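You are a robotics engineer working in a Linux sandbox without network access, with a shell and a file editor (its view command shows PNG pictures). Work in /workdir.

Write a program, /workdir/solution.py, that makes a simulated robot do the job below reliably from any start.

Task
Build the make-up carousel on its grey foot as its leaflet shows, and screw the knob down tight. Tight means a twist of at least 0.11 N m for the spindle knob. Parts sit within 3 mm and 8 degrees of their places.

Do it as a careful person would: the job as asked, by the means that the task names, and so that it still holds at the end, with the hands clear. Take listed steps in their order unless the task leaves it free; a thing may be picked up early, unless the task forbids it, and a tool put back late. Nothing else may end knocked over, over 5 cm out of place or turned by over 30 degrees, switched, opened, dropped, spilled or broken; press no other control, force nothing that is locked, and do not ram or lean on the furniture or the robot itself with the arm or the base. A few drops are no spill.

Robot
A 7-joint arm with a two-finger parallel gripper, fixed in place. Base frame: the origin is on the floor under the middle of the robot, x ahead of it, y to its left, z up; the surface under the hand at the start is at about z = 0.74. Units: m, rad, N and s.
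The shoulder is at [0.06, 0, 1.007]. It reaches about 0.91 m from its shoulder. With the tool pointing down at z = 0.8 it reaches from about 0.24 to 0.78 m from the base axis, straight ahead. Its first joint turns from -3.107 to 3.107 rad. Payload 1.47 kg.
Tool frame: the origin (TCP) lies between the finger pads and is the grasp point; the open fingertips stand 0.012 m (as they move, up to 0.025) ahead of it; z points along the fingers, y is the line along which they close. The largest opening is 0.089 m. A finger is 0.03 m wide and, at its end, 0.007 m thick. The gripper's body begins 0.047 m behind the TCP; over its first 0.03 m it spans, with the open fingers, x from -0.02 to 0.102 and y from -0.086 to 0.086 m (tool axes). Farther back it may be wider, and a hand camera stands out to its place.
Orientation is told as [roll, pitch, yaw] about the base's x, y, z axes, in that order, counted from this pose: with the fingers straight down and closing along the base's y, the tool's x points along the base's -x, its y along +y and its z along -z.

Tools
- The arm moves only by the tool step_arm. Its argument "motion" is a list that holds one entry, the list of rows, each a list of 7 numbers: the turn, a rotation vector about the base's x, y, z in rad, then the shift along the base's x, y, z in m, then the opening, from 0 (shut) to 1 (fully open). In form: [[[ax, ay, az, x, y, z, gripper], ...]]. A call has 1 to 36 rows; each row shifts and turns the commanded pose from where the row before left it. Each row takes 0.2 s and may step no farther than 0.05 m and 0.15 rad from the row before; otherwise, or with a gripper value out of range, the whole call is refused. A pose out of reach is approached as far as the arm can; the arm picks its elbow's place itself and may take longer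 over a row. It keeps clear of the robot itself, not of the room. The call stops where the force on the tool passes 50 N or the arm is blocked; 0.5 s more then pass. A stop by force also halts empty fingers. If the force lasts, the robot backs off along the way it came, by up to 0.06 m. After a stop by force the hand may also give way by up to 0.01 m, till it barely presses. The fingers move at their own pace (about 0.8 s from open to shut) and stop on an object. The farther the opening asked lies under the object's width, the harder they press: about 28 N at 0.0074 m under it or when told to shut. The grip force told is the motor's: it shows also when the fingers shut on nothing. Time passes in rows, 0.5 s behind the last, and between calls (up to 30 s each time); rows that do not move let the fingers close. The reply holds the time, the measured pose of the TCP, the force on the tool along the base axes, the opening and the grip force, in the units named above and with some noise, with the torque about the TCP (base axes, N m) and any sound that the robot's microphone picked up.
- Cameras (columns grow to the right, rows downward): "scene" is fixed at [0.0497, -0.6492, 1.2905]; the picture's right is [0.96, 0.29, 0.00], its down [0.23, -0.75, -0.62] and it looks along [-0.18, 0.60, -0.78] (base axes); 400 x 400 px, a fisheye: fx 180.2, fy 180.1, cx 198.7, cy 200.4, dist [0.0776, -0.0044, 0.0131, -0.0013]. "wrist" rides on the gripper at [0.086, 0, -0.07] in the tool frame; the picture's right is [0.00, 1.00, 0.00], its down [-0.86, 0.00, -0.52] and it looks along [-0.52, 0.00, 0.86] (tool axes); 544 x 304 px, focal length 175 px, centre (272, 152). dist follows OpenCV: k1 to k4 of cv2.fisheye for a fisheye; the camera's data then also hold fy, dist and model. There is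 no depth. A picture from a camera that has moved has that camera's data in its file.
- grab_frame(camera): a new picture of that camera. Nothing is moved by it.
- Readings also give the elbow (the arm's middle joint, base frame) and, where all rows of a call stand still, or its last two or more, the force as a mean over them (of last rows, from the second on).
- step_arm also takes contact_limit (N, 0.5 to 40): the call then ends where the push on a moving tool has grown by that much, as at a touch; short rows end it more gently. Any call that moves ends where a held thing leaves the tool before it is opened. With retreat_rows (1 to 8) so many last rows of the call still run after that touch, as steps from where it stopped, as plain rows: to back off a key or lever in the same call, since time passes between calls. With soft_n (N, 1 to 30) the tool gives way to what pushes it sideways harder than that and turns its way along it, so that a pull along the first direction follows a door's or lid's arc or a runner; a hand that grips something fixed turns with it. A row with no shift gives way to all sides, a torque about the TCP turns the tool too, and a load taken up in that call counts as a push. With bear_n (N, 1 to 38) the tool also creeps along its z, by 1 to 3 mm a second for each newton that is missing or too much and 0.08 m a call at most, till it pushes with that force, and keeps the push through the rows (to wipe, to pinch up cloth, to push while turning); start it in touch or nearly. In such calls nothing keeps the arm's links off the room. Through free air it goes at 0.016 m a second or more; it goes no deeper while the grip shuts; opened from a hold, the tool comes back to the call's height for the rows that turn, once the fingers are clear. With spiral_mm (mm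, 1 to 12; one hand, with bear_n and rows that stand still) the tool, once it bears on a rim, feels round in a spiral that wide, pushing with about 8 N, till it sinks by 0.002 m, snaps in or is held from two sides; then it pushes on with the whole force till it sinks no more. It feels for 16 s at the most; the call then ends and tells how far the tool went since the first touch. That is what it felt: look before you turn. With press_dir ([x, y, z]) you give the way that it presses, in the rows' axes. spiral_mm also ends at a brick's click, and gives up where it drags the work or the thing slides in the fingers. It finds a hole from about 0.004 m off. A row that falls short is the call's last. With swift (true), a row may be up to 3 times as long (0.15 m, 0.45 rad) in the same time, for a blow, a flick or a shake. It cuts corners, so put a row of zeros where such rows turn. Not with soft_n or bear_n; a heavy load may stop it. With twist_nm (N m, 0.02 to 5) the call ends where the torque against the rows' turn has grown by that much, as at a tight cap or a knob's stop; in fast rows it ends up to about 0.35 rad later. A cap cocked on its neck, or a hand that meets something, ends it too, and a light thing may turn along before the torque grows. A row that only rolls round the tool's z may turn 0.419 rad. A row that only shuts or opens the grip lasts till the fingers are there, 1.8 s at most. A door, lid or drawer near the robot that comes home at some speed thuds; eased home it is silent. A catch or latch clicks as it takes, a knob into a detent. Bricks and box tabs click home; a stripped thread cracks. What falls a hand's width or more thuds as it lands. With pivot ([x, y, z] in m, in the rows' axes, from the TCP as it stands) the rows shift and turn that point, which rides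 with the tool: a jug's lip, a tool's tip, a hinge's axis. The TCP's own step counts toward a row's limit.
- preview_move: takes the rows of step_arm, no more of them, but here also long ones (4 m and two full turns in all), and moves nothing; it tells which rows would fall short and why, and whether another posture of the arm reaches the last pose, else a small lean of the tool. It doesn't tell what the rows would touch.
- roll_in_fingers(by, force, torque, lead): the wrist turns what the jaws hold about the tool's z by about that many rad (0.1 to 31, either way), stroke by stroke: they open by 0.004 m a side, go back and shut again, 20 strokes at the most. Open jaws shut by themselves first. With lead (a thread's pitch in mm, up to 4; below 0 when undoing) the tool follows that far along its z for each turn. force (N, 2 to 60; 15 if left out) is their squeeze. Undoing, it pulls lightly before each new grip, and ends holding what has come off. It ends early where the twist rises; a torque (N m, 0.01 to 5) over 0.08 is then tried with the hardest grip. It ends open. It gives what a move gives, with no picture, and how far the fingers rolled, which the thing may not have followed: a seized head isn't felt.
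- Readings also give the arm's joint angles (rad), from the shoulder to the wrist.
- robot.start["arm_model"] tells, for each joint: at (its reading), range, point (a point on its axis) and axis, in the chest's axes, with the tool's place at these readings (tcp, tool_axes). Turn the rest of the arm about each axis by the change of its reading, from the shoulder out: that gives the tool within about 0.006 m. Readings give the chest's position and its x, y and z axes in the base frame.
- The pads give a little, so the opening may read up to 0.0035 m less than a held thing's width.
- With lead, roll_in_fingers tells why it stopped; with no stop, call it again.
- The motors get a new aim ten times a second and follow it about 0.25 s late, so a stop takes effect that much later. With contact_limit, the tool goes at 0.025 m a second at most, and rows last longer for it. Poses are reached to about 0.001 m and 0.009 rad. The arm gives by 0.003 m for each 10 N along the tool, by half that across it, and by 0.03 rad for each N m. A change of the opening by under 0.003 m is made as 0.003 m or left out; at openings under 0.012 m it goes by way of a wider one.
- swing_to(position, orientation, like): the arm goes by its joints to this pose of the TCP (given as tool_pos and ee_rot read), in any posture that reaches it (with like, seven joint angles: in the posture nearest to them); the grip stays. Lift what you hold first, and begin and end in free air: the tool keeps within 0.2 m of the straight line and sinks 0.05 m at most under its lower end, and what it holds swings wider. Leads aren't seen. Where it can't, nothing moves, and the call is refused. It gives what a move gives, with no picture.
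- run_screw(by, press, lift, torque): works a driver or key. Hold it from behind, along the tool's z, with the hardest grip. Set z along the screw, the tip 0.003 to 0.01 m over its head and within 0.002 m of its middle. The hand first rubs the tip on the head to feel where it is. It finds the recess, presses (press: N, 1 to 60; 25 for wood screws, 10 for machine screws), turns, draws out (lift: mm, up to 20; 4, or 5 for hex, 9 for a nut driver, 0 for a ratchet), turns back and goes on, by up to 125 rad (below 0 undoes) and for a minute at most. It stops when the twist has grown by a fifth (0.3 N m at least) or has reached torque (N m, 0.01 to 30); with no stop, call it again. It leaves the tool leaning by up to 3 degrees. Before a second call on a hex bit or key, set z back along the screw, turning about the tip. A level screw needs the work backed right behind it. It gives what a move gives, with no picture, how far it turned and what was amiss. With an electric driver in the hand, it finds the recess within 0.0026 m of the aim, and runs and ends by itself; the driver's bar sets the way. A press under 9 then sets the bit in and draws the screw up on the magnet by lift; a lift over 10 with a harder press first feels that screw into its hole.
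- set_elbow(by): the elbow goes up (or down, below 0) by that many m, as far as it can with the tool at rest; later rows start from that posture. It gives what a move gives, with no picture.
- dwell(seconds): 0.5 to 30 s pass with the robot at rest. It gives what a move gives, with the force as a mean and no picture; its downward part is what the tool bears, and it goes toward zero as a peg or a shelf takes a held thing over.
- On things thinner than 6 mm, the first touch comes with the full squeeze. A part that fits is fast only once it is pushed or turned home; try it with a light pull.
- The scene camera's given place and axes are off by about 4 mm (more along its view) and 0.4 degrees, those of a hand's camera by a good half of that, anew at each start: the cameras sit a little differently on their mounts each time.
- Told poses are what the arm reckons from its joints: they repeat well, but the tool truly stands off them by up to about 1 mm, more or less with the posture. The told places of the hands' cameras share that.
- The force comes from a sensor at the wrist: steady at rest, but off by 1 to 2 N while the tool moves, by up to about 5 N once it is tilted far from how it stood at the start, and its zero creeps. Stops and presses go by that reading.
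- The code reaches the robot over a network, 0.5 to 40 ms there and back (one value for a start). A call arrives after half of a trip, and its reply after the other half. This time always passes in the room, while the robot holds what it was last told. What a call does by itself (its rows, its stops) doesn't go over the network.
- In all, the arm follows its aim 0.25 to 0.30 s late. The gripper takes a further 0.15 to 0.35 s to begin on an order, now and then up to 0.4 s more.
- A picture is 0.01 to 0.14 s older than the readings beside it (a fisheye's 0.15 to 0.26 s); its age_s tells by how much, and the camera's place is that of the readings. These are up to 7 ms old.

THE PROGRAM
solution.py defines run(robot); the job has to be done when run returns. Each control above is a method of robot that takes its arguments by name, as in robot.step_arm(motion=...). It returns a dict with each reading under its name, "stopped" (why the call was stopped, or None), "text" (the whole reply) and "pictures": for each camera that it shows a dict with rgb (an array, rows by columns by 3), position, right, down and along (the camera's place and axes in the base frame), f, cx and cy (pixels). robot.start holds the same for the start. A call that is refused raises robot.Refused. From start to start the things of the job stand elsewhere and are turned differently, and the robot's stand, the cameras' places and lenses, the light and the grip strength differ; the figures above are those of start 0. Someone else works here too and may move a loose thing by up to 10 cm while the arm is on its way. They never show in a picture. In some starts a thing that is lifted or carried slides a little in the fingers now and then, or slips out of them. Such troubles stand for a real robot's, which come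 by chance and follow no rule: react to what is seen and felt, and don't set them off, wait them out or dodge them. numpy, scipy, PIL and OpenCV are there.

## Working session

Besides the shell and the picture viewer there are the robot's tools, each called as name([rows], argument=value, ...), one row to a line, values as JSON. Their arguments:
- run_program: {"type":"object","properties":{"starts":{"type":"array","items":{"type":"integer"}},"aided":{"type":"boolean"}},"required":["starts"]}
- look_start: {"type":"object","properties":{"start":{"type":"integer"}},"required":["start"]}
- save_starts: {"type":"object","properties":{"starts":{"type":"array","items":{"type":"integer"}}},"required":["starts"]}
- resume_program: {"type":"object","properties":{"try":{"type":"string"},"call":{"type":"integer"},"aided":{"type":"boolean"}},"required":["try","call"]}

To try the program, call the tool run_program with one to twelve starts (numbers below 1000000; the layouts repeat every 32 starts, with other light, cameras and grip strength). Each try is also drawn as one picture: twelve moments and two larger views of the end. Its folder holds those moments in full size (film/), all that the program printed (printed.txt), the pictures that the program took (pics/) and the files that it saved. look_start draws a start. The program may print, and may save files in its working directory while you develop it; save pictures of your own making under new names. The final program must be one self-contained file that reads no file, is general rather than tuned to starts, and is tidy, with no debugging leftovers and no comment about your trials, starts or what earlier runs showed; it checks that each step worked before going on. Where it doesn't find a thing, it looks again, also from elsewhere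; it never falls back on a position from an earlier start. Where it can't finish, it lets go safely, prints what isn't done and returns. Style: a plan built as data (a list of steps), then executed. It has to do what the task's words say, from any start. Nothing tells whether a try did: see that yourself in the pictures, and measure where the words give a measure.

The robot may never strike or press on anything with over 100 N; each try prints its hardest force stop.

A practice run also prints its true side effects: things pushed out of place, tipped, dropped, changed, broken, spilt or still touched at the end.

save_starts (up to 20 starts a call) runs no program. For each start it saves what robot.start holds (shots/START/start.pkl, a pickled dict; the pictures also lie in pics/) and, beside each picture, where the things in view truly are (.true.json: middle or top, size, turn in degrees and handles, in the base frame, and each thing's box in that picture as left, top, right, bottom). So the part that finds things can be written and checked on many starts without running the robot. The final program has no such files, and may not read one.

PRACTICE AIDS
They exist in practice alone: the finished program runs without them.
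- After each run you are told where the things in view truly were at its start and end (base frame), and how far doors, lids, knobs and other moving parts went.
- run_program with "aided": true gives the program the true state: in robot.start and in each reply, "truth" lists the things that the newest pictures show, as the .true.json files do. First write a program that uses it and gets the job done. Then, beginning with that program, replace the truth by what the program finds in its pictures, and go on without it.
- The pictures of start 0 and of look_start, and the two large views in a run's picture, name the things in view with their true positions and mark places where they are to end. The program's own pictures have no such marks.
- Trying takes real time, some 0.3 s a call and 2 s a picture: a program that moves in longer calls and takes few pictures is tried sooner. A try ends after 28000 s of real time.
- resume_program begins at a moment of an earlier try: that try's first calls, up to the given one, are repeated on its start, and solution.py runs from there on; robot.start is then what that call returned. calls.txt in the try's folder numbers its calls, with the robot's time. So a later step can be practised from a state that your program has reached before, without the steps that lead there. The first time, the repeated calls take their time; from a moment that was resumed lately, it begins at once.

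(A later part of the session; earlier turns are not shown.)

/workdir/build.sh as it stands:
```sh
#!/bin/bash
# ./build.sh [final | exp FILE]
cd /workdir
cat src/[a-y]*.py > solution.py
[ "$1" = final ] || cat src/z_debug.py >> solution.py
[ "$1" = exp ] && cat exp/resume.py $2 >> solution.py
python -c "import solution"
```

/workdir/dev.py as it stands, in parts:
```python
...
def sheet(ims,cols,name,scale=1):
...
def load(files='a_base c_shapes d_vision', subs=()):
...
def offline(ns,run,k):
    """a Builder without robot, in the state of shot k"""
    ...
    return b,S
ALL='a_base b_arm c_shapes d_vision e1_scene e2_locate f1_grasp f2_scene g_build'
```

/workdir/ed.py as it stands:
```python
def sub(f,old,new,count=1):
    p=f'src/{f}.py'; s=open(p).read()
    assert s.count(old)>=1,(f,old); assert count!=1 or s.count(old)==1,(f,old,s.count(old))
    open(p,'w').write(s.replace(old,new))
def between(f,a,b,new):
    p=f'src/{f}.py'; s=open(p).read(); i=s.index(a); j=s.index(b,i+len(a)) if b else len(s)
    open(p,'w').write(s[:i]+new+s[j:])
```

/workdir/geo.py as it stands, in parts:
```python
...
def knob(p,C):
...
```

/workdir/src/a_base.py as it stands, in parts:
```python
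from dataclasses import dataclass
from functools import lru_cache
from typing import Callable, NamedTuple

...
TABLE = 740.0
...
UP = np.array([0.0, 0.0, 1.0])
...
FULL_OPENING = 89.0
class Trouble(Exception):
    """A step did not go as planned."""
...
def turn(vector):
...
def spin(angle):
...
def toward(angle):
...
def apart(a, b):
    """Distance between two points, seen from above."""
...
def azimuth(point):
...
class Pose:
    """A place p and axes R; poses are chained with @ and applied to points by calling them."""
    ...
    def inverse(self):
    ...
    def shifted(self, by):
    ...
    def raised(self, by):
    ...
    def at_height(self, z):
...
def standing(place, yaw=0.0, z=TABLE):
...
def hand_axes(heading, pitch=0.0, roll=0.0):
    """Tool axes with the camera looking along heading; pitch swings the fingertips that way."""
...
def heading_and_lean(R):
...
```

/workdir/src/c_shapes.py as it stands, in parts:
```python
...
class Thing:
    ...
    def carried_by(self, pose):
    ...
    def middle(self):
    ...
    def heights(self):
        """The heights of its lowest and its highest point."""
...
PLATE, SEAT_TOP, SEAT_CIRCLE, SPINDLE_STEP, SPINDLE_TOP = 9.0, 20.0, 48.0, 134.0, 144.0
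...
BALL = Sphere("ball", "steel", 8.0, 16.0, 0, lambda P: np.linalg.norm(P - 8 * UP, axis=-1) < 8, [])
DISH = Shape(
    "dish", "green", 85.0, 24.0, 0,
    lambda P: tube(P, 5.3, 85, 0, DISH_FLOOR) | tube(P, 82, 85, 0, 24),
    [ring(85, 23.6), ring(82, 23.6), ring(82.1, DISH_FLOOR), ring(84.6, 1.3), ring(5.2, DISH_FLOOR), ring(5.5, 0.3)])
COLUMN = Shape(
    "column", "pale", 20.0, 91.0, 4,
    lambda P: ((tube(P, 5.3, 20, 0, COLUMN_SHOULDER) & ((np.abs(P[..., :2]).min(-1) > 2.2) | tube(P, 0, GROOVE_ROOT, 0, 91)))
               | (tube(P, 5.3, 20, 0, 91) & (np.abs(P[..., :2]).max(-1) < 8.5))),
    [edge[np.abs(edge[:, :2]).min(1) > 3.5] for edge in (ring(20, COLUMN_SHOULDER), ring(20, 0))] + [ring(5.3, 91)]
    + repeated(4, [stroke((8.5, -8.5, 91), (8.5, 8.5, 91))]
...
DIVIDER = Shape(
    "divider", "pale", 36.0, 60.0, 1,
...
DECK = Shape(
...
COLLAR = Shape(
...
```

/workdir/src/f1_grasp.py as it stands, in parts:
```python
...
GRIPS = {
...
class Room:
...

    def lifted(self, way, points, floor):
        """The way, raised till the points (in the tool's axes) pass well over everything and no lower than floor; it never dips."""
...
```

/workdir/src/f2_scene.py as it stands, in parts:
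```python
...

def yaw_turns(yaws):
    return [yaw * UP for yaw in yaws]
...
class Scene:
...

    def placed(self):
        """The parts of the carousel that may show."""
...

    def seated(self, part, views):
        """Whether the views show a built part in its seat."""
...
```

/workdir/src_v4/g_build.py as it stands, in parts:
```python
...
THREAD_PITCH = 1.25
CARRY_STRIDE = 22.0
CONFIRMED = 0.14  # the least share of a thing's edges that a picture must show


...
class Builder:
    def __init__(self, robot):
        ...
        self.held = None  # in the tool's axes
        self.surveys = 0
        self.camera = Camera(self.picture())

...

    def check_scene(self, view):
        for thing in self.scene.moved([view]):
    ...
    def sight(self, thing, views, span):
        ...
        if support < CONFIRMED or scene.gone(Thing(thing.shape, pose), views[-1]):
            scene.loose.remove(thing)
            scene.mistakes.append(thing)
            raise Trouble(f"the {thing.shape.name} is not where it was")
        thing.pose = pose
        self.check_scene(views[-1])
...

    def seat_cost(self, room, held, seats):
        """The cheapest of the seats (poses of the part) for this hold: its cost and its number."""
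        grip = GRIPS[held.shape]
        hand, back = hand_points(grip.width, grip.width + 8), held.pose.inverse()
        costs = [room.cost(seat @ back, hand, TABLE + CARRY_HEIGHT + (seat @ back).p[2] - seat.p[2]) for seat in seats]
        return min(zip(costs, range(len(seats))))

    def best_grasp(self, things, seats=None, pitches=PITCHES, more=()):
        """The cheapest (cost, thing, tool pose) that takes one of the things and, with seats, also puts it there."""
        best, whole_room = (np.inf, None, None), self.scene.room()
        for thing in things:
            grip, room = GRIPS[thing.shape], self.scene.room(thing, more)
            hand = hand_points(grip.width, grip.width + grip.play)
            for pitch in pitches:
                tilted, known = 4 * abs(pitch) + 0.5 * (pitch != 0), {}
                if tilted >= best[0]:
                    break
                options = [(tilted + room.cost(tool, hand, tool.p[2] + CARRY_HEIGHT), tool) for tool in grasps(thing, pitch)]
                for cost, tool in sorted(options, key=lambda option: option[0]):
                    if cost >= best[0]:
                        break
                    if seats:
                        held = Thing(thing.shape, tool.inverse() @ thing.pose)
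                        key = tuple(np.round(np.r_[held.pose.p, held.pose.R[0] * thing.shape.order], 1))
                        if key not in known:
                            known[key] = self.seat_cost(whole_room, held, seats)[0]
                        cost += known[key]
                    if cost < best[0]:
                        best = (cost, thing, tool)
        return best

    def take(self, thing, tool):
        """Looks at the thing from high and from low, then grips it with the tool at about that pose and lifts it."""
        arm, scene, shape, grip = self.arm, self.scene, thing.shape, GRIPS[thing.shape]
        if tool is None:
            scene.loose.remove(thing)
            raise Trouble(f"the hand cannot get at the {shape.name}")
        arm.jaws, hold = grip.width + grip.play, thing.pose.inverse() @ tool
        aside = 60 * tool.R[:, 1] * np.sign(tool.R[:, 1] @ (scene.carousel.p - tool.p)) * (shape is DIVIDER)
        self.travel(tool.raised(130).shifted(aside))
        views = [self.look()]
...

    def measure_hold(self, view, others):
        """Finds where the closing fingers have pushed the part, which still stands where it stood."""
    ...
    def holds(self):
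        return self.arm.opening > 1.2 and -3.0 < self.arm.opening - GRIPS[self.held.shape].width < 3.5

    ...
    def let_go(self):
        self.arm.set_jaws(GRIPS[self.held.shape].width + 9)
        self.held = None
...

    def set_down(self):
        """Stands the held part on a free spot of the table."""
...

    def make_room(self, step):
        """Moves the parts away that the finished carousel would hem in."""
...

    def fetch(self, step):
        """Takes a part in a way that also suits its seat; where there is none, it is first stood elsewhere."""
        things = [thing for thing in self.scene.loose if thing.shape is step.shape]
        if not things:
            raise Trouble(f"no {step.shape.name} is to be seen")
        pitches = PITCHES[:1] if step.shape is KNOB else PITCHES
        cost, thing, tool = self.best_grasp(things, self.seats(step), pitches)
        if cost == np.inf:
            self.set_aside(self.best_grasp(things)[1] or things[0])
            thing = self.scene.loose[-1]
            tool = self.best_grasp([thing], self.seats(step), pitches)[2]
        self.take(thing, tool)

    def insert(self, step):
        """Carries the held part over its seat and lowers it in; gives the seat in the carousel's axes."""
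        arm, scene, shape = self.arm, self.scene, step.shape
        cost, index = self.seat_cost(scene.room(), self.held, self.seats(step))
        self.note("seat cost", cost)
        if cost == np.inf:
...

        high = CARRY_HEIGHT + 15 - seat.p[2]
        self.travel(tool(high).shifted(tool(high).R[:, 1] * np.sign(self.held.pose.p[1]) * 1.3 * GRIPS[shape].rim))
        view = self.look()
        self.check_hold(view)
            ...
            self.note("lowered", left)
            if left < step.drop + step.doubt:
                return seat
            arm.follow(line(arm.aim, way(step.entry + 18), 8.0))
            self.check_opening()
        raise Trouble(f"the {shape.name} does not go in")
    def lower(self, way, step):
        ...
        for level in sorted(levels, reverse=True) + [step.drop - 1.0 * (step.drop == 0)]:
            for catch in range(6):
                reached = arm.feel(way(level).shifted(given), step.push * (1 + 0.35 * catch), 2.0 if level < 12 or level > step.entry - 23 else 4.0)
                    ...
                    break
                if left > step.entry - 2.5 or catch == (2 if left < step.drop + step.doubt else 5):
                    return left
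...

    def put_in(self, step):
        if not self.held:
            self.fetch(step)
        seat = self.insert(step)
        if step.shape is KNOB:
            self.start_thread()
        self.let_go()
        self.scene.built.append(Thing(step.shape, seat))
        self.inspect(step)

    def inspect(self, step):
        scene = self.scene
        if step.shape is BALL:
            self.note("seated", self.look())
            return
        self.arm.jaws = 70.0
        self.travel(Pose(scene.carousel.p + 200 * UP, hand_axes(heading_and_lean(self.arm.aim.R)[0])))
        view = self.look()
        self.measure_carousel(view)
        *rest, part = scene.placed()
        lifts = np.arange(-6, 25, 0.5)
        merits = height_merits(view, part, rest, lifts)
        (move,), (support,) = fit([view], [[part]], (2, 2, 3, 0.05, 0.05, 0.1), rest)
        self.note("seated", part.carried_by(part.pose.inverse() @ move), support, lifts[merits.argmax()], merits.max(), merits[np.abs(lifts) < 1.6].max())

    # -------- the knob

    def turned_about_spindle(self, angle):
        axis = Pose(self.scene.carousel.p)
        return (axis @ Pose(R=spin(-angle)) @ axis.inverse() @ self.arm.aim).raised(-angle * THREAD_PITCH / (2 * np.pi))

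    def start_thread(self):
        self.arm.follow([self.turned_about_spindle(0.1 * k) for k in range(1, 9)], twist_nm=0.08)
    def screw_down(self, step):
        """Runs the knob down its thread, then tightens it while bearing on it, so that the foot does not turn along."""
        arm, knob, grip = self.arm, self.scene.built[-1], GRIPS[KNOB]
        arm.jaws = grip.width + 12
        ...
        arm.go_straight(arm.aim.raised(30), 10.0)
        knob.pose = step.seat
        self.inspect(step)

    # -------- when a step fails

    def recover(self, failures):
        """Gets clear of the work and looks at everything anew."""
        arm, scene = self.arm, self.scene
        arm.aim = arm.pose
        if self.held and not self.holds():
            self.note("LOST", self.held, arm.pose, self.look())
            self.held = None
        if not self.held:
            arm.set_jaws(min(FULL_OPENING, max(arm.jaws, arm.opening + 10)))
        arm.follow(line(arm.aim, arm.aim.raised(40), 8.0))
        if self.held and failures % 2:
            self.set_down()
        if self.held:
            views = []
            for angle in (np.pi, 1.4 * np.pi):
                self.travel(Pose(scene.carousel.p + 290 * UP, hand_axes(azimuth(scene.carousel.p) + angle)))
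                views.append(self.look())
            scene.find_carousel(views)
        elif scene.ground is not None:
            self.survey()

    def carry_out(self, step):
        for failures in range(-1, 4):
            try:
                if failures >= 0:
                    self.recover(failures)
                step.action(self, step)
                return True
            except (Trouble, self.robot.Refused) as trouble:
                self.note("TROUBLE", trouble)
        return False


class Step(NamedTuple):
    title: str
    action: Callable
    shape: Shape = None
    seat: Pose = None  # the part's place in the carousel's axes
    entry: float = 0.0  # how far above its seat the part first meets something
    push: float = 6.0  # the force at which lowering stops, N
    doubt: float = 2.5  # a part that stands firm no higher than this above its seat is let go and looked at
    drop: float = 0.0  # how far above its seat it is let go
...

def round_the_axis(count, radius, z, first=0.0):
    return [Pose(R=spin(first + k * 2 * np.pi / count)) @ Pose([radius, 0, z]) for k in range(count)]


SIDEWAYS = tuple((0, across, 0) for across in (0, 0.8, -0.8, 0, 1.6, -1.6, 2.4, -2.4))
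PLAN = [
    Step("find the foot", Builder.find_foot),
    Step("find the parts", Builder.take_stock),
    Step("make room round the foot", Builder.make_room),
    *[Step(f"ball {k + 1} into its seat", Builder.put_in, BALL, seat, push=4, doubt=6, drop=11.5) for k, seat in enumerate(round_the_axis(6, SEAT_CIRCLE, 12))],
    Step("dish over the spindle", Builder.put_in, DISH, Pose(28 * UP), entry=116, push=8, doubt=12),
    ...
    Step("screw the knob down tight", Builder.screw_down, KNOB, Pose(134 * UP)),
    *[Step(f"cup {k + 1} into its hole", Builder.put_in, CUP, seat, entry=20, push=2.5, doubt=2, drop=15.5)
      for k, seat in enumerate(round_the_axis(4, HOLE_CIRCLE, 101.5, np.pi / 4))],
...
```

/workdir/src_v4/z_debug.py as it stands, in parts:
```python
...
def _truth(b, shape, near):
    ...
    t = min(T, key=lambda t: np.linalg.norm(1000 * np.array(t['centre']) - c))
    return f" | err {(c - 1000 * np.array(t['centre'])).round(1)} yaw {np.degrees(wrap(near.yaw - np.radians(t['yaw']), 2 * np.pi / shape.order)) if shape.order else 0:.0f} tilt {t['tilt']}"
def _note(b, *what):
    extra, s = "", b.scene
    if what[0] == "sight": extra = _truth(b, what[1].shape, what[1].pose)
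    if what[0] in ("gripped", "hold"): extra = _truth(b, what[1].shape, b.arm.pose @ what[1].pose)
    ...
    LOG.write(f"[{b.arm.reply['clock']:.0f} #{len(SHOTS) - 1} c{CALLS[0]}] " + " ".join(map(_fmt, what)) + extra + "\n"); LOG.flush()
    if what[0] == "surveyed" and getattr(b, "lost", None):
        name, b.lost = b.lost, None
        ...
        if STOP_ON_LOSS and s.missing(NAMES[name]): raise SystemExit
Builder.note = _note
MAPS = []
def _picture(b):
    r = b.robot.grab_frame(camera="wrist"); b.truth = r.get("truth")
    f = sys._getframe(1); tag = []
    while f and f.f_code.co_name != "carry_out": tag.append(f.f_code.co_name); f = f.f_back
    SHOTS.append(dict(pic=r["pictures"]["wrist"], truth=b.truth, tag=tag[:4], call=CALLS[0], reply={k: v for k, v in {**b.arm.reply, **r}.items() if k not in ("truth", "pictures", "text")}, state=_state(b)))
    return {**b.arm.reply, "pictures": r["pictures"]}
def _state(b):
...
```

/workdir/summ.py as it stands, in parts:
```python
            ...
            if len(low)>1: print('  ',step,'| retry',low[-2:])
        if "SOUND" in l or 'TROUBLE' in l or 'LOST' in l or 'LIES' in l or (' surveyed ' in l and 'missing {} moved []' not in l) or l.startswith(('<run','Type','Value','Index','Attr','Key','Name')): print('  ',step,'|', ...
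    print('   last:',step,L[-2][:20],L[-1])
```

```bash
cd /workdir && python - <<'E'
from ed import *
sub('a_base','from dataclasses import dataclass\nfrom functools import lru_cache\n','from collections import Counter\nfrom dataclasses import dataclass\nfrom functools import lru_cache\nfrom itertools import islice\n')
sub('g_build','''        self.surveys = 0
''','''        self.surveys, self.finished = 0, set()
''')
sub('g_build','''    def check_scene(self, view):''','''    def look_round(self, point, distance, first=np.pi / 3):
        """Views of the point from three sides, each from about that far or as near as there is room."""
        room, side, views = self.scene.room(), azimuth(point), []
        self.arm.jaws = FULL_OPENING
        for angle in sorted(first + np.arange(3) * 2 * np.pi / 3, reverse=bool(self.arm.twist > np.pi)):
            axes = [turn(lean * toward(side - np.pi / 2)) @ hand_axes(side + angle) for lean in (0, 0.2, -0.2, 0.4, -0.4, 0.6, 0.8)]
            poses = [Pose(point - (distance + back) * R[:, 2], R) for back in (0, 40, 80, 120) for R in axes]
            for pose in islice((pose for pose in poses if room.is_roomy(pose)), 2):
                try:
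                    self.travel(pose)
                except Trouble:
                    continue
                views.append(self.look())
                break
        if len(views) < 2:
            raise Trouble("the camera cannot get there")
        return views

    def seek(self, shape, views, near, reach):
        """Has a close look wherever the views show something like a missing part."""
        for spot in islice(self.scene.stray_spots(shape, views, near, reach), 3):
            thing, support = self.scene.find_stray(shape, self.look_round(spot, 70 + shape.radius, 0.7), spot)
            self.note("stray", thing, support, spot)
            if support > 0.3:
                return self.scene.loose.append(thing)

    def seek_lost(self):
        lost = self.scene.lost
        if lost and self.scene.missing(lost.shape):
            over_carousel = apart(lost.middle, self.scene.carousel.p) < 100
            place = np.r_[lost.middle[:2], TABLE + 20 + 50 * over_carousel]
            self.seek(lost.shape, self.look_round(place, 170), place, 170)

    def give_up_on(self, thing, why):
        self.scene.loose.remove(thing)
        self.scene.lost = thing
        raise Trouble(f"the {thing.shape.name} {why}")

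    def check_scene(self, view):''')
sub('g_build','''            scene.loose.remove(thing)
            scene.mistakes.append(thing)
            raise Trouble(f"the {thing.shape.name} is not where it was")
''','''            scene.mistakes.append(thing)
            self.give_up_on(thing, "is not where it was")
''')
sub('f1_grasp','''    def lifted(''','''    def is_roomy(self, pose):
        """Whether the open hand can stand there, well clear of everything."""
        return spare_reach(pose) > 5 and self.gap(np.vstack([pose(hand_points(FULL_OPENING)), forearm_points(pose)])) == len(MARGINS)

    def lifted(''')
between('g_build','    def seat_cost(','    def measure_hold(','''    def seat_cost(self, room, held, seats):
        """The cheapest of the seats (poses of the part) for this hold: its cost and its number."""
        width, back = grip_of(held).width, held.pose.inverse()
        hand = hand_points(width, width + 8)
        costs = [room.cost(seat @ back, hand, TABLE + CARRY_HEIGHT + (seat @ back).p[2] - seat.p[2]) for seat in seats]
        return min(zip(costs, range(len(seats))))

    def best_grasp(self, things, seats=None, pitches=PITCHES, more=()):
        """The cheapest (cost, thing, tool pose) that takes one of the things and, with seats, also puts it there."""
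        best, whole_room = (np.inf, None, None), self.scene.room()
        for thing in things:
            room = self.scene.room(thing, more)
            for pitch in pitches:
                tilted, known, options = 4 * abs(pitch) * (thing.pose.tilt < 0.3) + 0.5 * (pitch != 0), {}, []
                if tilted >= best[0]:
                    break
                for tool in grasps(thing, pitch):
                    held = thing.carried_by(tool.inverse())
                    grip = grip_of(held)
                    options.append((tilted + room.cost(tool, hand_points(grip.width, grip.width + grip.play), tool.p[2] + CARRY_HEIGHT), tool, held))
                for cost, tool, held in sorted(options, key=lambda option: option[0]):
                    if cost >= best[0]:
                        break
                    if seats:
                        key = tuple(np.round(np.r_[held.pose.p, held.pose.R[:, 2], held.pose.R[0] * thing.shape.order], 1))
                        if key not in known:
                            known[key] = self.seat_cost(whole_room, held, seats)[0] + 2 * np.arccos(min(1, -held.pose.R[2, 2])) * (thing.pose.tilt >= 0.3)
                        cost += known[key]
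                    if cost < best[0]:
                        best = (cost, thing, tool)
        return best

    def take(self, thing, tool):
        """Looks at the thing from high and from low, then grips it with the tool at about that pose and lifts it."""
        arm, scene, shape = self.arm, self.scene, thing.shape
        if tool is None:
            self.give_up_on(thing, "is out of the hand's reach")
        hold, grip = thing.pose.inverse() @ tool, grip_of(thing.carried_by(tool.inverse()))
        arm.jaws = grip.width + grip.play
        scene.bad_poses.append(tool)
        aside = 60 * tool.R[:, 1] * np.sign(tool.R[:, 1] @ (scene.carousel.p - tool.p)) * (grip is GRIPS[DIVIDER])
        self.travel(self.clear_above(tool.raised(130).shifted(aside)))
        views = [self.look()]
        self.sight(thing, views, 6 if shape is DIVIDER else 10)
        up = uphill(tool.R[:, 1])
        back = up * (thing.heights[1] + 14 - tool(hand_points(grip.width))[:, 2].min()) / up[2]
        above = (thing.pose @ hold).shifted(back)
        arm.go(line(arm.aim, above.at_height(arm.aim.p[2])) + line(above.at_height(arm.aim.p[2]), above))
        views.append(self.look())
        self.sight(thing, views, 4)
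        tool = thing.pose @ hold
        arm.go_straight(tool.shifted(back))
        if not arm.feel(tool, 5.0, 3.0) and arm.pose.p[2] > tool.p[2] + 2.5:
            self.give_up_on(thing, "is in the way of the fingers")
        arm.set_jaws(grip.width - grip.squeeze)
        scene.loose.remove(thing)
        self.held = thing.carried_by(arm.pose.inverse())
        self.held.pose.p[1] -= 0 if grip.rim else self.held.pose(grip.level * UP)[1]
        self.check_opening()
        if shape is not BALL:
            self.measure_hold(self.look(), scene.neighbours(thing))
        arm.go_straight(arm.aim.raised(20), 7.0)
        self.check_opening()
        scene.bad_poses.pop()

    def clear_above(self, pose):
        room = self.scene.room()
        return next((pose.raised(by) for by in range(0, 100, 20) if room.gap(pose.raised(by)(self.carried_points())) > 3), pose.raised(100))

''')
sub('g_build','self.arm.opening - GRIPS[self.held.shape].width <','self.arm.opening - grip_of(self.held).width <')
sub('g_build','self.arm.set_jaws(GRIPS[self.held.shape].width + 9)','self.arm.set_jaws(grip_of(self.held).width + 9)')
between('g_build','    def set_down(self):','    def make_room(','''    def places_to_stand(self, shape, near):
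        return [[standing(place, yaw) for yaw in HEADINGS] for place in self.scene.free_places(shape, near)]

    def set_down(self):
        """Stands the held part on a free spot of the table; one that is held head down is laid on its side."""
        arm, scene, held = self.arm, self.scene, self.held
        room, choices = scene.room(), self.places_to_stand(held.shape, arm.pose.p)
        if -held.pose.R[2, 2] < np.cos(MOST_LEAN):
            tipped = held.carried_by(Pose(R=hand_axes(0.0, np.copysign(0.8, held.pose.R[0, 2]))))
            lying = tipped.pose.shifted(-np.r_[tipped.middle[:2], tipped.heights[0]])
            choices = [[seat @ lying for seat in seats] for seats in choices]
        options = [(self.seat_cost(room, held, seats), rank, seats) for rank, seats in enumerate(choices)]
        (cost, index), _, seats = min(options, key=lambda option: option[0][0] + 0.2 * option[1])
        if cost == np.inf:
            raise Trouble(f"there is no room to set the {held.shape.name} down")
        tool, thing = seats[index] @ held.pose.inverse(), Thing(held.shape, seats[index])
        self.travel(tool.raised(35))
        self.check_opening()
        arm.feel(tool.raised(-6), 3.0)
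        self.let_go()
        scene.loose.append(thing)
        self.note("set down", thing)
        if thing.pose.tilt > 0:
            self.give_up_on(thing, "is only half turned over")
        return thing

    def set_aside(self, thing):
        """Takes a part, which may lie in any way, and stands it on the open table."""
        seats = sum(self.places_to_stand(thing.shape, thing.pose.p)[:2], [])
        tool = self.best_grasp([thing], seats)[2] or self.best_grasp([thing], pitches=PITCHES[7:9])[2]
        self.take(thing, tool)
        return self.set_down()

''')
between('g_build','    def fetch(self','    def insert(','''    def fetch(self, step):
        """Takes a part in a way that also suits its seat; where there is none, it is first stood elsewhere."""
        scene = self.scene
        for thing in list(scene.loose):
            if thing.pose.tilt > 0.02 or (thing.shape is not step.shape and thing.pose.p[2] > TABLE + RACK_FLOOR + 2):
                self.set_aside(thing)
        things = [thing for thing in scene.loose if thing.shape is step.shape]
        things = [thing for thing in things if thing.pose.p[2] > TABLE + RACK_FLOOR + 2] or things
        if not things:
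            raise Trouble(f"no {step.shape.name} is to be seen")
        pitches = PITCHES[:1] if step.shape is KNOB else PITCHES
        _, thing, tool = self.best_grasp(things, self.seats(step), pitches)
        if tool is None:
            thing = self.set_aside(self.best_grasp(things)[1] or things[0])
            tool = self.best_grasp([thing], self.seats(step), pitches)[2]
        self.take(thing, tool)

''')
sub('g_build','''        high = CARRY_HEIGHT + 15 - seat.p[2]
''','''        high = CARRY_HEIGHT + 15 - seat.p[2]
        scene.bad_poses.append(tool(step.drop))
''')
sub('g_build','''            if left < step.drop + step.doubt:
                return seat
''','''            if left < step.drop + step.doubt:
                scene.bad_poses.pop()
                return seat, left < step.drop + 2.5
''')
sub('g_build','''gives the seat in the carousel's axes."""''','''gives the seat in the carousel's axes and whether it went all the way."""''')
sub('g_build','''            for catch in range(6):''','''            for catch in range(step.shoves):''')
sub('g_build','''catch == (2 if left < step.drop + step.doubt else 5):''','''catch == step.shoves - 1 or (catch == 2 and left < step.drop + step.doubt):''')
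between('g_build','    def put_in(self','    # -------- the knob','''    def put_in(self, step):
        scene, home = self.scene, False
        if step.shape is COLUMN and not scene.has(COLUMN):  # grooves that point askew to the arm can all be reached
            scene.turn_carousel_to(azimuth(scene.carousel.p) + np.pi / 4)
        if not scene.in_seat(step):
            if self.held and (self.held.shape is not step.shape or self.seat_cost(scene.room(), self.held, self.seats(step))[0] == np.inf):
                self.set_down()
            if not self.held:
                self.fetch(step)
            seat, home = self.insert(step)
            if step.shape is KNOB:
                self.start_thread()
            self.let_go()
            scene.built.append(Thing(step.shape, seat))
        self.inspect(step, home)

    def inspect(self, step, home):
        """Checks that the part sits in its seat, from all sides where there is doubt; if not, it counts as lost."""
        scene, part = self.scene, self.scene.in_seat(step)
        self.arm.jaws = 70.0
        self.travel(Pose(scene.carousel.p + (180 if step.shape is BALL else 200) * UP, hand_axes(heading_and_lean(self.arm.aim.R)[0])))
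        view = self.look()
        self.measure_carousel(view)
        if home and scene.seated(part, [view]):
            return
        placed = part.carried_by(scene.carousel)
        if not scene.seated(part, self.look_round(placed.middle, 130, 0.7)):
            scene.built.remove(part)
            scene.lost = placed
            raise Trouble(f"the {step.shape.name} is not in its seat")

''')
sub('f2_scene','''    def placed(self):''','''    def in_seat(self, step):
        return next((thing for thing in self.built if thing.shape is step.shape and apart(thing.pose.p, step.seat.p) < 5), None)

    def turn_carousel_to(self, yaw):
        """Turns the carousel's axes, while all that is built stays where it is."""
        change = Pose(R=spin(yaw - self.carousel.yaw))
        self.carousel, self.built = self.carousel @ change, [thing.carried_by(change.inverse()) for thing in self.built]

    def placed(self):''')
sub('g_build','''        arm, knob, grip = self.arm, self.scene.built[-1], GRIPS[KNOB]''','''        arm, knob, grip = self.arm, self.scene.in_seat(step), GRIPS[KNOB]''')
sub('g_build','''        knob.pose = step.seat
        self.inspect(step)
''','''        knob.pose = step.seat
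        self.inspect(step, True)
''')
between('g_build','    def recover(self','class Step(','''    def recover(self, failures):
        """Gets clear of the work and looks at everything anew."""
        arm, scene = self.arm, self.scene
        arm.aim = arm.pose
        if self.held and not self.holds():
            self.note("LOST", self.held, arm.pose, self.look())
            scene.lost, self.held = self.held.carried_by(arm.pose), None
        if not self.held:
            arm.set_jaws(min(FULL_OPENING, max(arm.jaws, arm.opening + 10)))
        arm.follow(line(arm.aim, arm.aim.raised(40), 8.0))
        if self.held and failures % 2 == 0:
            self.set_down()
        if self.held:
            views = []
            for angle in (np.pi, 1.4 * np.pi):
                self.travel(Pose(scene.carousel.p + 290 * UP, hand_axes(azimuth(scene.carousel.p) + angle)))
                views.append(self.look())
            scene.find_carousel(views)
        elif scene.ground is not None:
            if scene.lost and scene.lost.shape is not BALL:
                self.seek_lost()
            views = self.survey()
            self.seek_lost()
            for shape in filter(scene.missing, KIT):
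                self.seek(shape, views, scene.carousel.p, 700)
            scene.count_seated_balls()

    def carry_out(self, step):
        for failures in range(ATTEMPTS):
            try:
                if failures:
                    self.recover(failures)
                step.action(self, step)
                return True
            except (Trouble, self.robot.Refused) as trouble:
                self.note("TROUBLE", trouble)
        return False


''')
sub('f2_scene','''    def seated(self''','''    def count_seated_balls(self):
        """A stray ball may have rolled into a seat by itself."""
        for ball in [thing for thing in self.loose if thing.shape is BALL]:
            for seat in BALL_SEATS:
                if not self.has(DISH) and np.linalg.norm(self.carousel(seat.p) - ball.pose.p) < 5:
                    self.loose.remove(ball)
                    self.built.append(Thing(BALL, seat))

    def seated(self''')
sub('f2_scene','''def yaw_turns(yaws):''','''def round_the_axis(count, radius, z, first=0.0):
    return [Pose(R=spin(first + k * 2 * np.pi / count)) @ Pose([radius, 0, z]) for k in range(count)]


BALL_SEATS = round_the_axis(6, SEAT_CIRCLE, 12)


def yaw_turns(yaws):''')
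between('g_build','def round_the_axis','SIDEWAYS =','')
sub('g_build','enumerate(round_the_axis(6, SEAT_CIRCLE, 12))','enumerate(BALL_SEATS)')
sub('g_build','CARRY_STRIDE = 22.0\n','CARRY_STRIDE = 22.0\nATTEMPTS = 8\n')
sub('g_build','''    doubt: float = 2.5''','''    shoves: int = 6  # how often it is pushed on, a little harder each time
    doubt: float = 2.5''')
sub('g_build','entry=20, push=2.5, doubt=2, drop=15.5)','entry=20, push=2.5, shoves=2, doubt=2, drop=7, tries=ROUND_ABOUT)')
sub('g_build','PLAN = [','ROUND_ABOUT = tuple((*(min(k, 1 + k / 6) * 0.6 * toward(2.4 * k)[:2]), 0.08 * (k % 3 - 1) * (k > 0)) for k in range(12))\nPLAN = [')
sub('g_build','self.surveys, self.finished = 0, set()','self.surveys = 0')
sub('a_base','from collections import Counter\n','')
between('z_debug','    if what[0] == "surveyed" and getattr','Builder.note','')
sub('z_debug','''    if what[0] == "sight": extra''','''    if what[0] in ("sight", "stray", "set down"): extra''')
sub('z_debug','''yaw {np.degrees(wrap''','''mytilt {np.degrees(near.tilt):.0f} yaw {np.degrees(wrap''')
sub('z_debug','''Builder.note = _note
''','''Builder.note = _note
_seated = Scene.seated
def _s(s, part, views):
    r = _seated(s, part, views)
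    if not r or len(views) > 1: B.note("UNSEATED" if not r else "SEATED", part.shape.name, len(views), _truth(B, part.shape, s.carousel @ part.pose))
    return r
Scene.seated = _s
''')
E
sed -i "s/if \"SOUND\" in l/if \"SEATED\" in l or ' stray ' in l or ' set down ' in l or \"SOUND\" in l/; s/l\[:400 if 'LIES' in l else 130\]/re.sub(r' r\\\\[.*?\\\\]','',l)[:170]/" summ.py
cat > exp/drop2.py <<'E'
def _run(robot):
    b = Builder(robot); s, arm = b.scene, b.arm
    for step in PLAN[:2]: b.carry_out(step)
    rng = np.random.default_rng(int(abs(s.carousel.p[0])))
    go = arm.go
    for k, shape in enumerate(ORDER):
        b.note("STEP", shape.name, k)
        try:
            things = [t for t in s.loose if t.shape is shape]
            cost, thing, tool = b.best_grasp(things)
            if thing is None: continue
            b.take(thing, tool)
            if rng.random() < 0.6: arm.go_straight(arm.aim.raised(rng.uniform(40, 130)))
            def dropping(poses):
                if len(poses) < 4 or apart(poses[0].p, poses[-1].p) < 30: return go(poses)
                poses = poses[:34]; rows = arm.rows(poses); n = int(rng.uniform(0.1, 0.6) * len(poses)); rows[0] = rows[0][:n + 4]
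                for row in rows[0][n:]: row[-1] = min(1, (GRIPS[shape].width + 12) / FULL_OPENING)
                arm.note(robot.step_arm(motion=rows)); arm.aim, arm.jaws = arm.pose, GRIPS[shape].width + 12
                raise Trouble("dropped")
            arm.go = dropping
            b.travel(standing(s.carousel.p, thing.pose.yaw, TABLE + 190) @ b.held.pose.inverse())
        except Trouble as e:
            if str(e) != "dropped": b.note("TROUBLE", e)
        arm.go = go
        def tidy(b, step):
            if b.held: b.set_down()
            if s.missing(shape): raise Trouble("missing")
            for t in list(s.loose):
                if t.pose.tilt > 0.02 or t.pose.p[2] > TABLE + 7: t = b.set_aside(t); b.take(t, b.best_grasp([t])[2]); b.set_down()
        for failures in range(1, 8, 2):
            try: b.recover(failures); tidy(b, None); b.note("STEP", "OK"); break
            except Trouble as e: b.note("TROUBLE", e)
        else: break
ORDER = [CUP, DIVIDER, KNOB, COLUMN, COLLAR, DIVIDER, BALL, DECK, DISH]
E
./build.sh exp exp/drop2.py
```

```text
(no output)
```

run_program(starts=[5,6], aided=true)

```text
start 5: the program ran to its end; ended at 977 s after 606 calls; force stops 0; side effects: none; picture: runs/036_start5/film.png
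truly, at the start (base frame, m): carousel foot middle [0.43, -0.174, 0.812], turned -80.0 degrees; turntable dish middle [0.309, 0.073, 0.752], turned 72.0 degrees; grooved column middle [0.306, -0.104, 0.785], turned -167.0 degrees; dish divider middle [0.483, -0.34, 0.775], turned 178.0 degrees; dish divider middle [0.482, -0.38, 0.775], turned 178.0 degrees; dish divider middle [0.481, -0.42, 0.775], turned 178.0 degrees; dish divider middle [0.48, -0.46, 0.775], turned 178.0 degrees; cup deck middle [0.506, 0.05, 0.748], turned -92.0 degrees; brush cup middle [0.554, -0.215, 0.762], turned 134.0 degrees; brush cup middle [0.386, -0.387, 0.762], turned -145.0 degrees; brush cup middle [0.525, -0.573, 0.762], turned 5.0 degrees; brush cup middle [0.389, -0.456, 0.762], turned -141.0 degrees; bearing ball middle [0.319, -0.222, 0.748], turned 65.0 degrees; bearing ball middle [0.322, -0.36, 0.748], turned -50.0 degrees; bearing ball middle [0.319, -0.399, 0.748], turned 49.0 degrees; bearing ball middle [0.447, -0.293, 0.748], turned -71.0 degrees
truly, at the end (base frame, m): carousel foot middle [0.43, -0.174, 0.812], turned -80.0 degrees; turntable dish middle [0.309, 0.073, 0.752], turned 72.0 degrees; grooved column middle [0.306, -0.104, 0.785], turned -167.0 degrees; dish divider middle [0.459, -0.283, 0.742], turned -180.0 degrees; dish divider middle [0.482, -0.38, 0.775], turned 178.0 degrees; dish divider middle [0.481, -0.42, 0.775], turned 178.0 degrees; dish divider middle [0.48, -0.46, 0.775], turned 178.0 degrees; cup deck middle [0.506, 0.05, 0.748], turned -92.0 degrees; brush cup middle [0.554, -0.215, 0.762], turned 134.0 degrees; brush cup middle [0.386, -0.387, 0.762], turned -145.0 degrees; brush cup middle [0.525, -0.573, 0.762], turned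 5.0 degrees; brush cup middle [0.356, -0.522, 0.762], turned 13.0 degrees; bearing ball middle [0.629, -0.234, 0.748], turned -99.0 degrees; spindle collar middle [0.465, -0.534, 0.745], turned -80.0 degrees; spindle knob middle [0.396, -0.327, 0.753], turned -111.0 degrees; carousel leaflet middle [0.74, -0.26, 0.873], turned -83.0 degrees

start 6: the program ran to its end; ended at 551 s after 389 calls; force stops 0; side effects: none; picture: runs/036_start6/film.png
truly, at the start (base frame, m): carousel foot middle [0.448, 0.311, 0.812], turned -34.0 degrees; turntable dish middle [0.205, 0.387, 0.752], turned -51.0 degrees; grooved column middle [0.3, 0.288, 0.785], turned 43.0 degrees; dish divider middle [0.628, 0.253, 0.775], turned -114.0 degrees; dish divider middle [0.664, 0.236, 0.775], turned -114.0 degrees; dish divider middle [0.701, 0.22, 0.775], turned -114.0 degrees; dish divider middle [0.737, 0.204, 0.775], turned -114.0 degrees; cup deck middle [0.374, 0.512, 0.748], turned 128.0 degrees; brush cup middle [0.553, 0.072, 0.762], turned 6.0 degrees; brush cup middle [0.586, -0.03, 0.762], turned -54.0 degrees; brush cup middle [0.574, 0.154, 0.762], turned -40.0 degrees; brush cup middle [0.62, 0.107, 0.762], turned 43.0 degrees; bearing ball middle [0.55, 0.259, 0.748], turned -145.0 degrees; bearing ball middle [0.652, -0.036, 0.748], turned 19.0 degrees; bearing ball middle [0.617, 0.01, 0.748], turned 173.0 degrees; bearing ball middle [0.387, 0.22, 0.748], turned 43.0 degrees
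truly, at the end (base frame, m): carousel foot middle [0.448, 0.311, 0.812], turned -34.0 degrees; turntable dish middle [0.205, 0.387, 0.752], turned -51.0 degrees; grooved column middle [0.3, 0.288, 0.785], turned 43.0 degrees; dish divider middle [0.511, 0.303, 0.758], turned -108.0 degrees; dish divider middle [0.664, 0.236, 0.775], turned -114.0 degrees; dish divider middle [0.701, 0.22, 0.775], turned -114.0 degrees; dish divider middle [0.737, 0.204, 0.775], turned -114.0 degrees; cup deck middle [0.374, 0.512, 0.748], turned 128.0 degrees; brush cup middle [0.553, 0.072, 0.762], turned 6.0 degrees; brush cup middle [0.533, 0.143, 0.762], turned 88.0 degrees; brush cup middle [0.578, 0.156, 0.762], turned -42.0 degrees; brush cup middle [0.62, 0.107, 0.762], turned 43.0 degrees; bearing ball middle [0.55, 0.259, 0.748], turned -145.0 degrees; bearing ball middle [0.652, -0.036, 0.748], turned 19.0 degrees; bearing ball middle [0.617, 0.01, 0.748], turned 173.0 degrees; bearing ball middle [0.387, 0.22, 0.748], turned 43.0 degrees
```

```bash
cd /workdir; python summ.py 036
```

```text
== 036_start5
   cup 0 | [108 #19 c66] LOST cup [ 0.33 -0.04 49.2 ] [ 436.2 -261.   904.2] 
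   cup 0 | [152 #25 c92] stray cup [ 297.48 -279.64  759.19] 0.61 [ 304.29 -265.27  753.  ] | err [-0.4 -0.   1.2] mytilt 90 yaw 0 tilt 90
   cup 0 | [196 #36 c126] surveyed missing {'ball': 1} moved [] carousel [ 429.6  -175.11  740.  ]
   cup 0 | [229 #39 c139] stray ball [ 630.23 -234.94  743.78] 0.19 [ 637.6  -239.11  748.  ] | err [ 1.2 -0.9  3.8] mytilt 0 yaw 0 tilt 76
   cup 0 | [250 #42 c152] stray ball [ 564.44 -665.94  755.07] 0.07 [ 565.6  -667.11  763.  ]
   cup 0 | [269 #45 c164] stray ball [ 470.38 -377.05  795.15] 0.03 [ 461.6  -375.11  808.  ] | err [148.4 -17.1  55.1] mytilt 0 yaw 0 tilt 0
   cup 0 | [307 #48 c182] set down cup [ 356. -522.  740.] | err [ -30.  -135.     0.5] mytilt 0 yaw 0 tilt 0
   cup 0 | [335 #51 c199] set down cup [ 356. -522.  740.] | err [-1.  -1.  -0.5] mytilt 0 yaw 0 tilt 0
   divider 1 | [356 #55 c214] LOST divider [ 0.12 -0.2  60.7 ] [ 453.2 -225.5  911.9] 
   divider 1 | [400 #61 c240] stray divider [ 458.66 -253.86  742.3 ] 0.44 [ 457.32 -289.42  743.  ] | err [-0.2 -0.9  0.3] mytilt 90 yaw 0 tilt 90
   divider 1 | [444 #72 c274] surveyed missing {'ball': 1} moved [] carousel [ 429.62 -175.48  740.  ]
   divider 1 | [471 #75 c286] stray ball [ 645.85 -241.22  740.  ] 0.11 [ 641.62 -247.48  743.  ] | err [16.9 -7.2  0. ] mytilt 0 yaw 0 tilt 76
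   divider 1 | [494 #78 c299] stray ball [ 564.2  -669.09  748.82] 0.04 [ 569.62 -675.48  753.  ]
   divider 1 | [514 #81 c311] stray ball [ 465.   -379.09  788.01] 0.02 [ 457.62 -375.48  798.  ] | err [143.  -19.1  48. ] mytilt 0 yaw 0 tilt 0
   divider 1 | [514 #81 c311] TROUBLE the divider is out of the hand's reach || []
   divider 1 | [556 #87 c338] stray divider [ 458.53 -253.61  742.42] 0.44 [ 458.8  -287.86  743.  ] | err [-0.3 -0.6  0.4] mytilt 90 yaw 0 tilt 90
   divider 1 | [595 #98 c372] surveyed missing {'ball': 1} moved [] carousel [ 429.75 -175.13  740.  ]
   divider 1 | [626 #101 c385] stray ball [ 631.13 -234.73  745.25] 0.17 [ 641.75 -243.13  743.  ] | err [ 2.1 -0.7  5.3] mytilt 0 yaw 0 tilt 76
   divider 1 | [650 #104 c398] stray ball [ 567.26 -675.55  752.74] 0.07 [ 569.75 -671.13  758.  ]
   divider 1 | [672 #107 c411] stray ball [ 467.49 -381.58  790.21] 0.05 [ 461.75 -375.13  803.  ] | err [145.5 -21.6  50.2] mytilt 0 yaw 0 tilt 0
   divider 1 | [672 #107 c411] TROUBLE the divider is out of the hand's reach || []
   divider 1 | [714 #113 c438] stray divider [ 458.52 -253.71  742.13] 0.43 [ 454.73 -287.61  743.  ] | err [-0.3 -0.7  0.2] mytilt 90 yaw 0 tilt 90
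   divider 1 | [754 #124 c472] surveyed missing {'ball': 1} moved [] carousel [ 429.52 -174.95  740.  ]
   divider 1 | [781 #127 c484] stray ball [ 630.3  -235.02  744.73] 0.21 [ 637.52 -238.95  748.  ] | err [ 1.3 -1.   4.7] mytilt 0 yaw 0 tilt 76
   divider 1 | [802 #130 c497] stray ball [ 468.24 -380.36  789.27] 0.04 [ 461.52 -374.95  803.  ] | err [146.2 -20.4  49.3] mytilt 0 yaw 0 tilt 0
   divider 1 | [821 #133 c509] stray ball [ 564.1  -665.49  755.  ] 0.08 [ 565.52 -666.95  763.  ]
   divider 1 | [821 #133 c509] TROUBLE the divider is out of the hand's reach || []
   divider 1 | [863 #139 c535] stray divider [ 458.49 -253.68  742.3 ] 0.45 [ 454.73 -287.7   743.  ] | err [-0.4 -0.7  0.4] mytilt 90 yaw 0 tilt 90
   divider 1 | [906 #150 c569] surveyed missing {'ball': 1} moved [] carousel [ 429.78 -175.29  740.  ]
   divider 1 | [936 #153 c582] stray ball [ 563.66 -669.69  748.1 ] 0.08 [ 569.78 -671.29  758.  ] | err [ 321.7 -133.7    8.1] mytilt 0 yaw 0 tilt 0
   divider 1 | [956 #156 c594] stray ball [ 466.57 -383.24  789.91] 0.03 [ 461.78 -375.29  803.  ]
   divider 1 | [977 #159 c606] stray ball [ 644.08 -248.74  744.64] 0.14 [ 641.78 -247.29  743.  ] | err [ 15.1 -14.7   4.6] mytilt 0 yaw 0 tilt 76
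   divider 1 | [977 #159 c606] TROUBLE the divider is out of the hand's reach || []
   last: divider 1 [977 #159 c606] TROU cpu 49
== 036_start6
   cup 0 | [101 #19 c66] LOST cup [-0.57  0.   50.2 ] [523.4 206.6 863.8] 
   cup 0 | [143 #25 c92] stray cup [533.32 143.13 740.  ] 0.73 [531.06 150.54 773.  ] | err [0.3 0.1 0.5] mytilt 0 yaw 0 tilt 0
   divider 1 | [204 #40 c141] LOST divider [-0.26  0.07 60.7 ] [507.5 299.  942.6] 
   divider 1 | [249 #46 c169] stray divider [536.04 293.27 745.72] 0.72 [527.48 314.85 743.  ] | err [-0.6  0.  -0.2] mytilt 66 yaw 0 tilt 66
   divider 1 | [289 #57 c203] TROUBLE the divider is out of the hand's reach || []
   divider 1 | [339 #63 c231] stray divider [535.84 293.37 745.77] 0.72 [526.37 315.05 743.  ] | err [-0.7  0.1  0. ] mytilt 66 yaw 0 tilt 66
   divider 1 | [376 #74 c265] TROUBLE the divider is out of the hand's reach || []
   divider 1 | [424 #80 c293] stray divider [535.85 293.27 745.79] 0.73 [526.25 315.14 743.  ] | err [-0.8  0.1 -0.1] mytilt 66 yaw -0 tilt 66
   divider 1 | [460 #91 c327] TROUBLE the divider is out of the hand's reach || []
   divider 1 | [510 #97 c355] stray divider [536.1  293.25 745.9 ] 0.72 [526.22 315.1  743.  ] | err [-0.5  0.1  0. ] mytilt 66 yaw -0 tilt 66
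   divider 1 | [551 #108 c389] TROUBLE the divider is out of the hand's reach || []
   last: divider 1 [551 #108 c389] TROU cpu 38
```

```bash
cd /workdir && cat > t27.py <<'E'
import dev,numpy as np,sys,cv2
ns=dev.load(dev.ALL); globals().update({k:v for k,v in ns.items() if not k.startswith('__')})
np.set_printoptions(suppress=True,precision=1,linewidth=200); ims=[]
for run,k,ks in (('036_start5',73,(38,60)),('036_start6',57,(44,45))):
    b,S=dev.offline(ns,run,k); s=b.scene
    t=[t for t in s.loose if t.pose.tilt>0.1][0]; room=s.room(t); seats=sum(b.places_to_stand(t.shape,t.pose.p)[:2],[])
    for pitch in PITCHES:
        out=[]
        for g in grasps(t,pitch):
            held=t.carried_by(g.inverse()); gr=grip_of(held); P=g(hand_points(gr.width,gr.width+gr.play))
            bad=room.widened[0][room.grid.cells(P)]>=P[:,2]-TABLE
            out.append(f"{room.cost(g,hand_points(gr.width,gr.width+gr.play),g.p[2]+175):.1f}/{b.seat_cost(s.room(),held,seats)[0]:.1f} low {P[:,2].min()-TABLE:.1f} bad {bad.sum()} {room.widened[0][room.grid.cells(P)][bad].max() if bad.any() else 0:.0f}")
        print(round(np.degrees(pitch)),out)
    ims+=[S[j]['pic']['rgb'][...,::-1] for j in ks]
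dev.sheet(ims,2,'v/a.png')
E
python t27.py
```

```text
0 ['0.5/inf low 0.3 bad 0 0', '8.4/inf low 0.3 bad 0 0']
-12 ['1.2/inf low 0.3 bad 0 0', '3.4/inf low 0.3 bad 0 0']
12 ['inf/inf low 0.3 bad 12 64', 'inf/inf low 0.3 bad 6 133']
-24 ['8.2/inf low 0.3 bad 0 0', '0.4/inf low 0.3 bad 0 0']
24 ['inf/inf low 0.3 bad 49 64', 'inf/inf low 0.3 bad 10 133']
-36 ['inf/inf low 0.3 bad 5 143', 'inf/inf low 0.3 bad 6 64']
36 ['inf/0.0 low 0.3 bad 161 64', 'inf/inf low 0.3 bad 21 143']
-46 ['inf/inf low 0.3 bad 25 143', 'inf/0.2 low 0.3 bad 34 64']
46 ['inf/0.0 low -6.5 bad 464 64', 'inf/inf low -6.5 bad 285 143']
-56 ['inf/inf low 0.3 bad 82 143', 'inf/0.2 low 0.3 bad 148 64']
0 ['inf/inf low 4.2 bad 15 143', 'inf/inf low 4.2 bad 28 143']
-12 ['inf/inf low 4.2 bad 41 143', 'inf/inf low 4.2 bad 30 143']
12 ['inf/inf low 4.2 bad 1 19', 'inf/0.0 low 4.2 bad 23 143']
-24 ['inf/0.2 low 4.2 bad 69 143', 'inf/inf low 4.2 bad 14 143']
24 ['4.0/inf low 4.2 bad 0 0', 'inf/0.0 low 4.2 bad 40 143']
-36 ['inf/0.2 low 4.2 bad 92 143', '4.2/inf low 4.2 bad 0 0']
36 ['9.1/inf low 4.2 bad 0 0', 'inf/0.0 low 4.2 bad 80 143']
-46 ['inf/0.2 low 4.2 bad 102 143', 'inf/inf low 4.2 bad 0 0']
46 ['inf/inf low -0.4 bad 284 64', 'inf/0.0 low -0.4 bad 230 143']
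-56 ['inf/0.1 low 4.2 bad 92 143', 'inf/inf low 4.2 bad 0 0']
```

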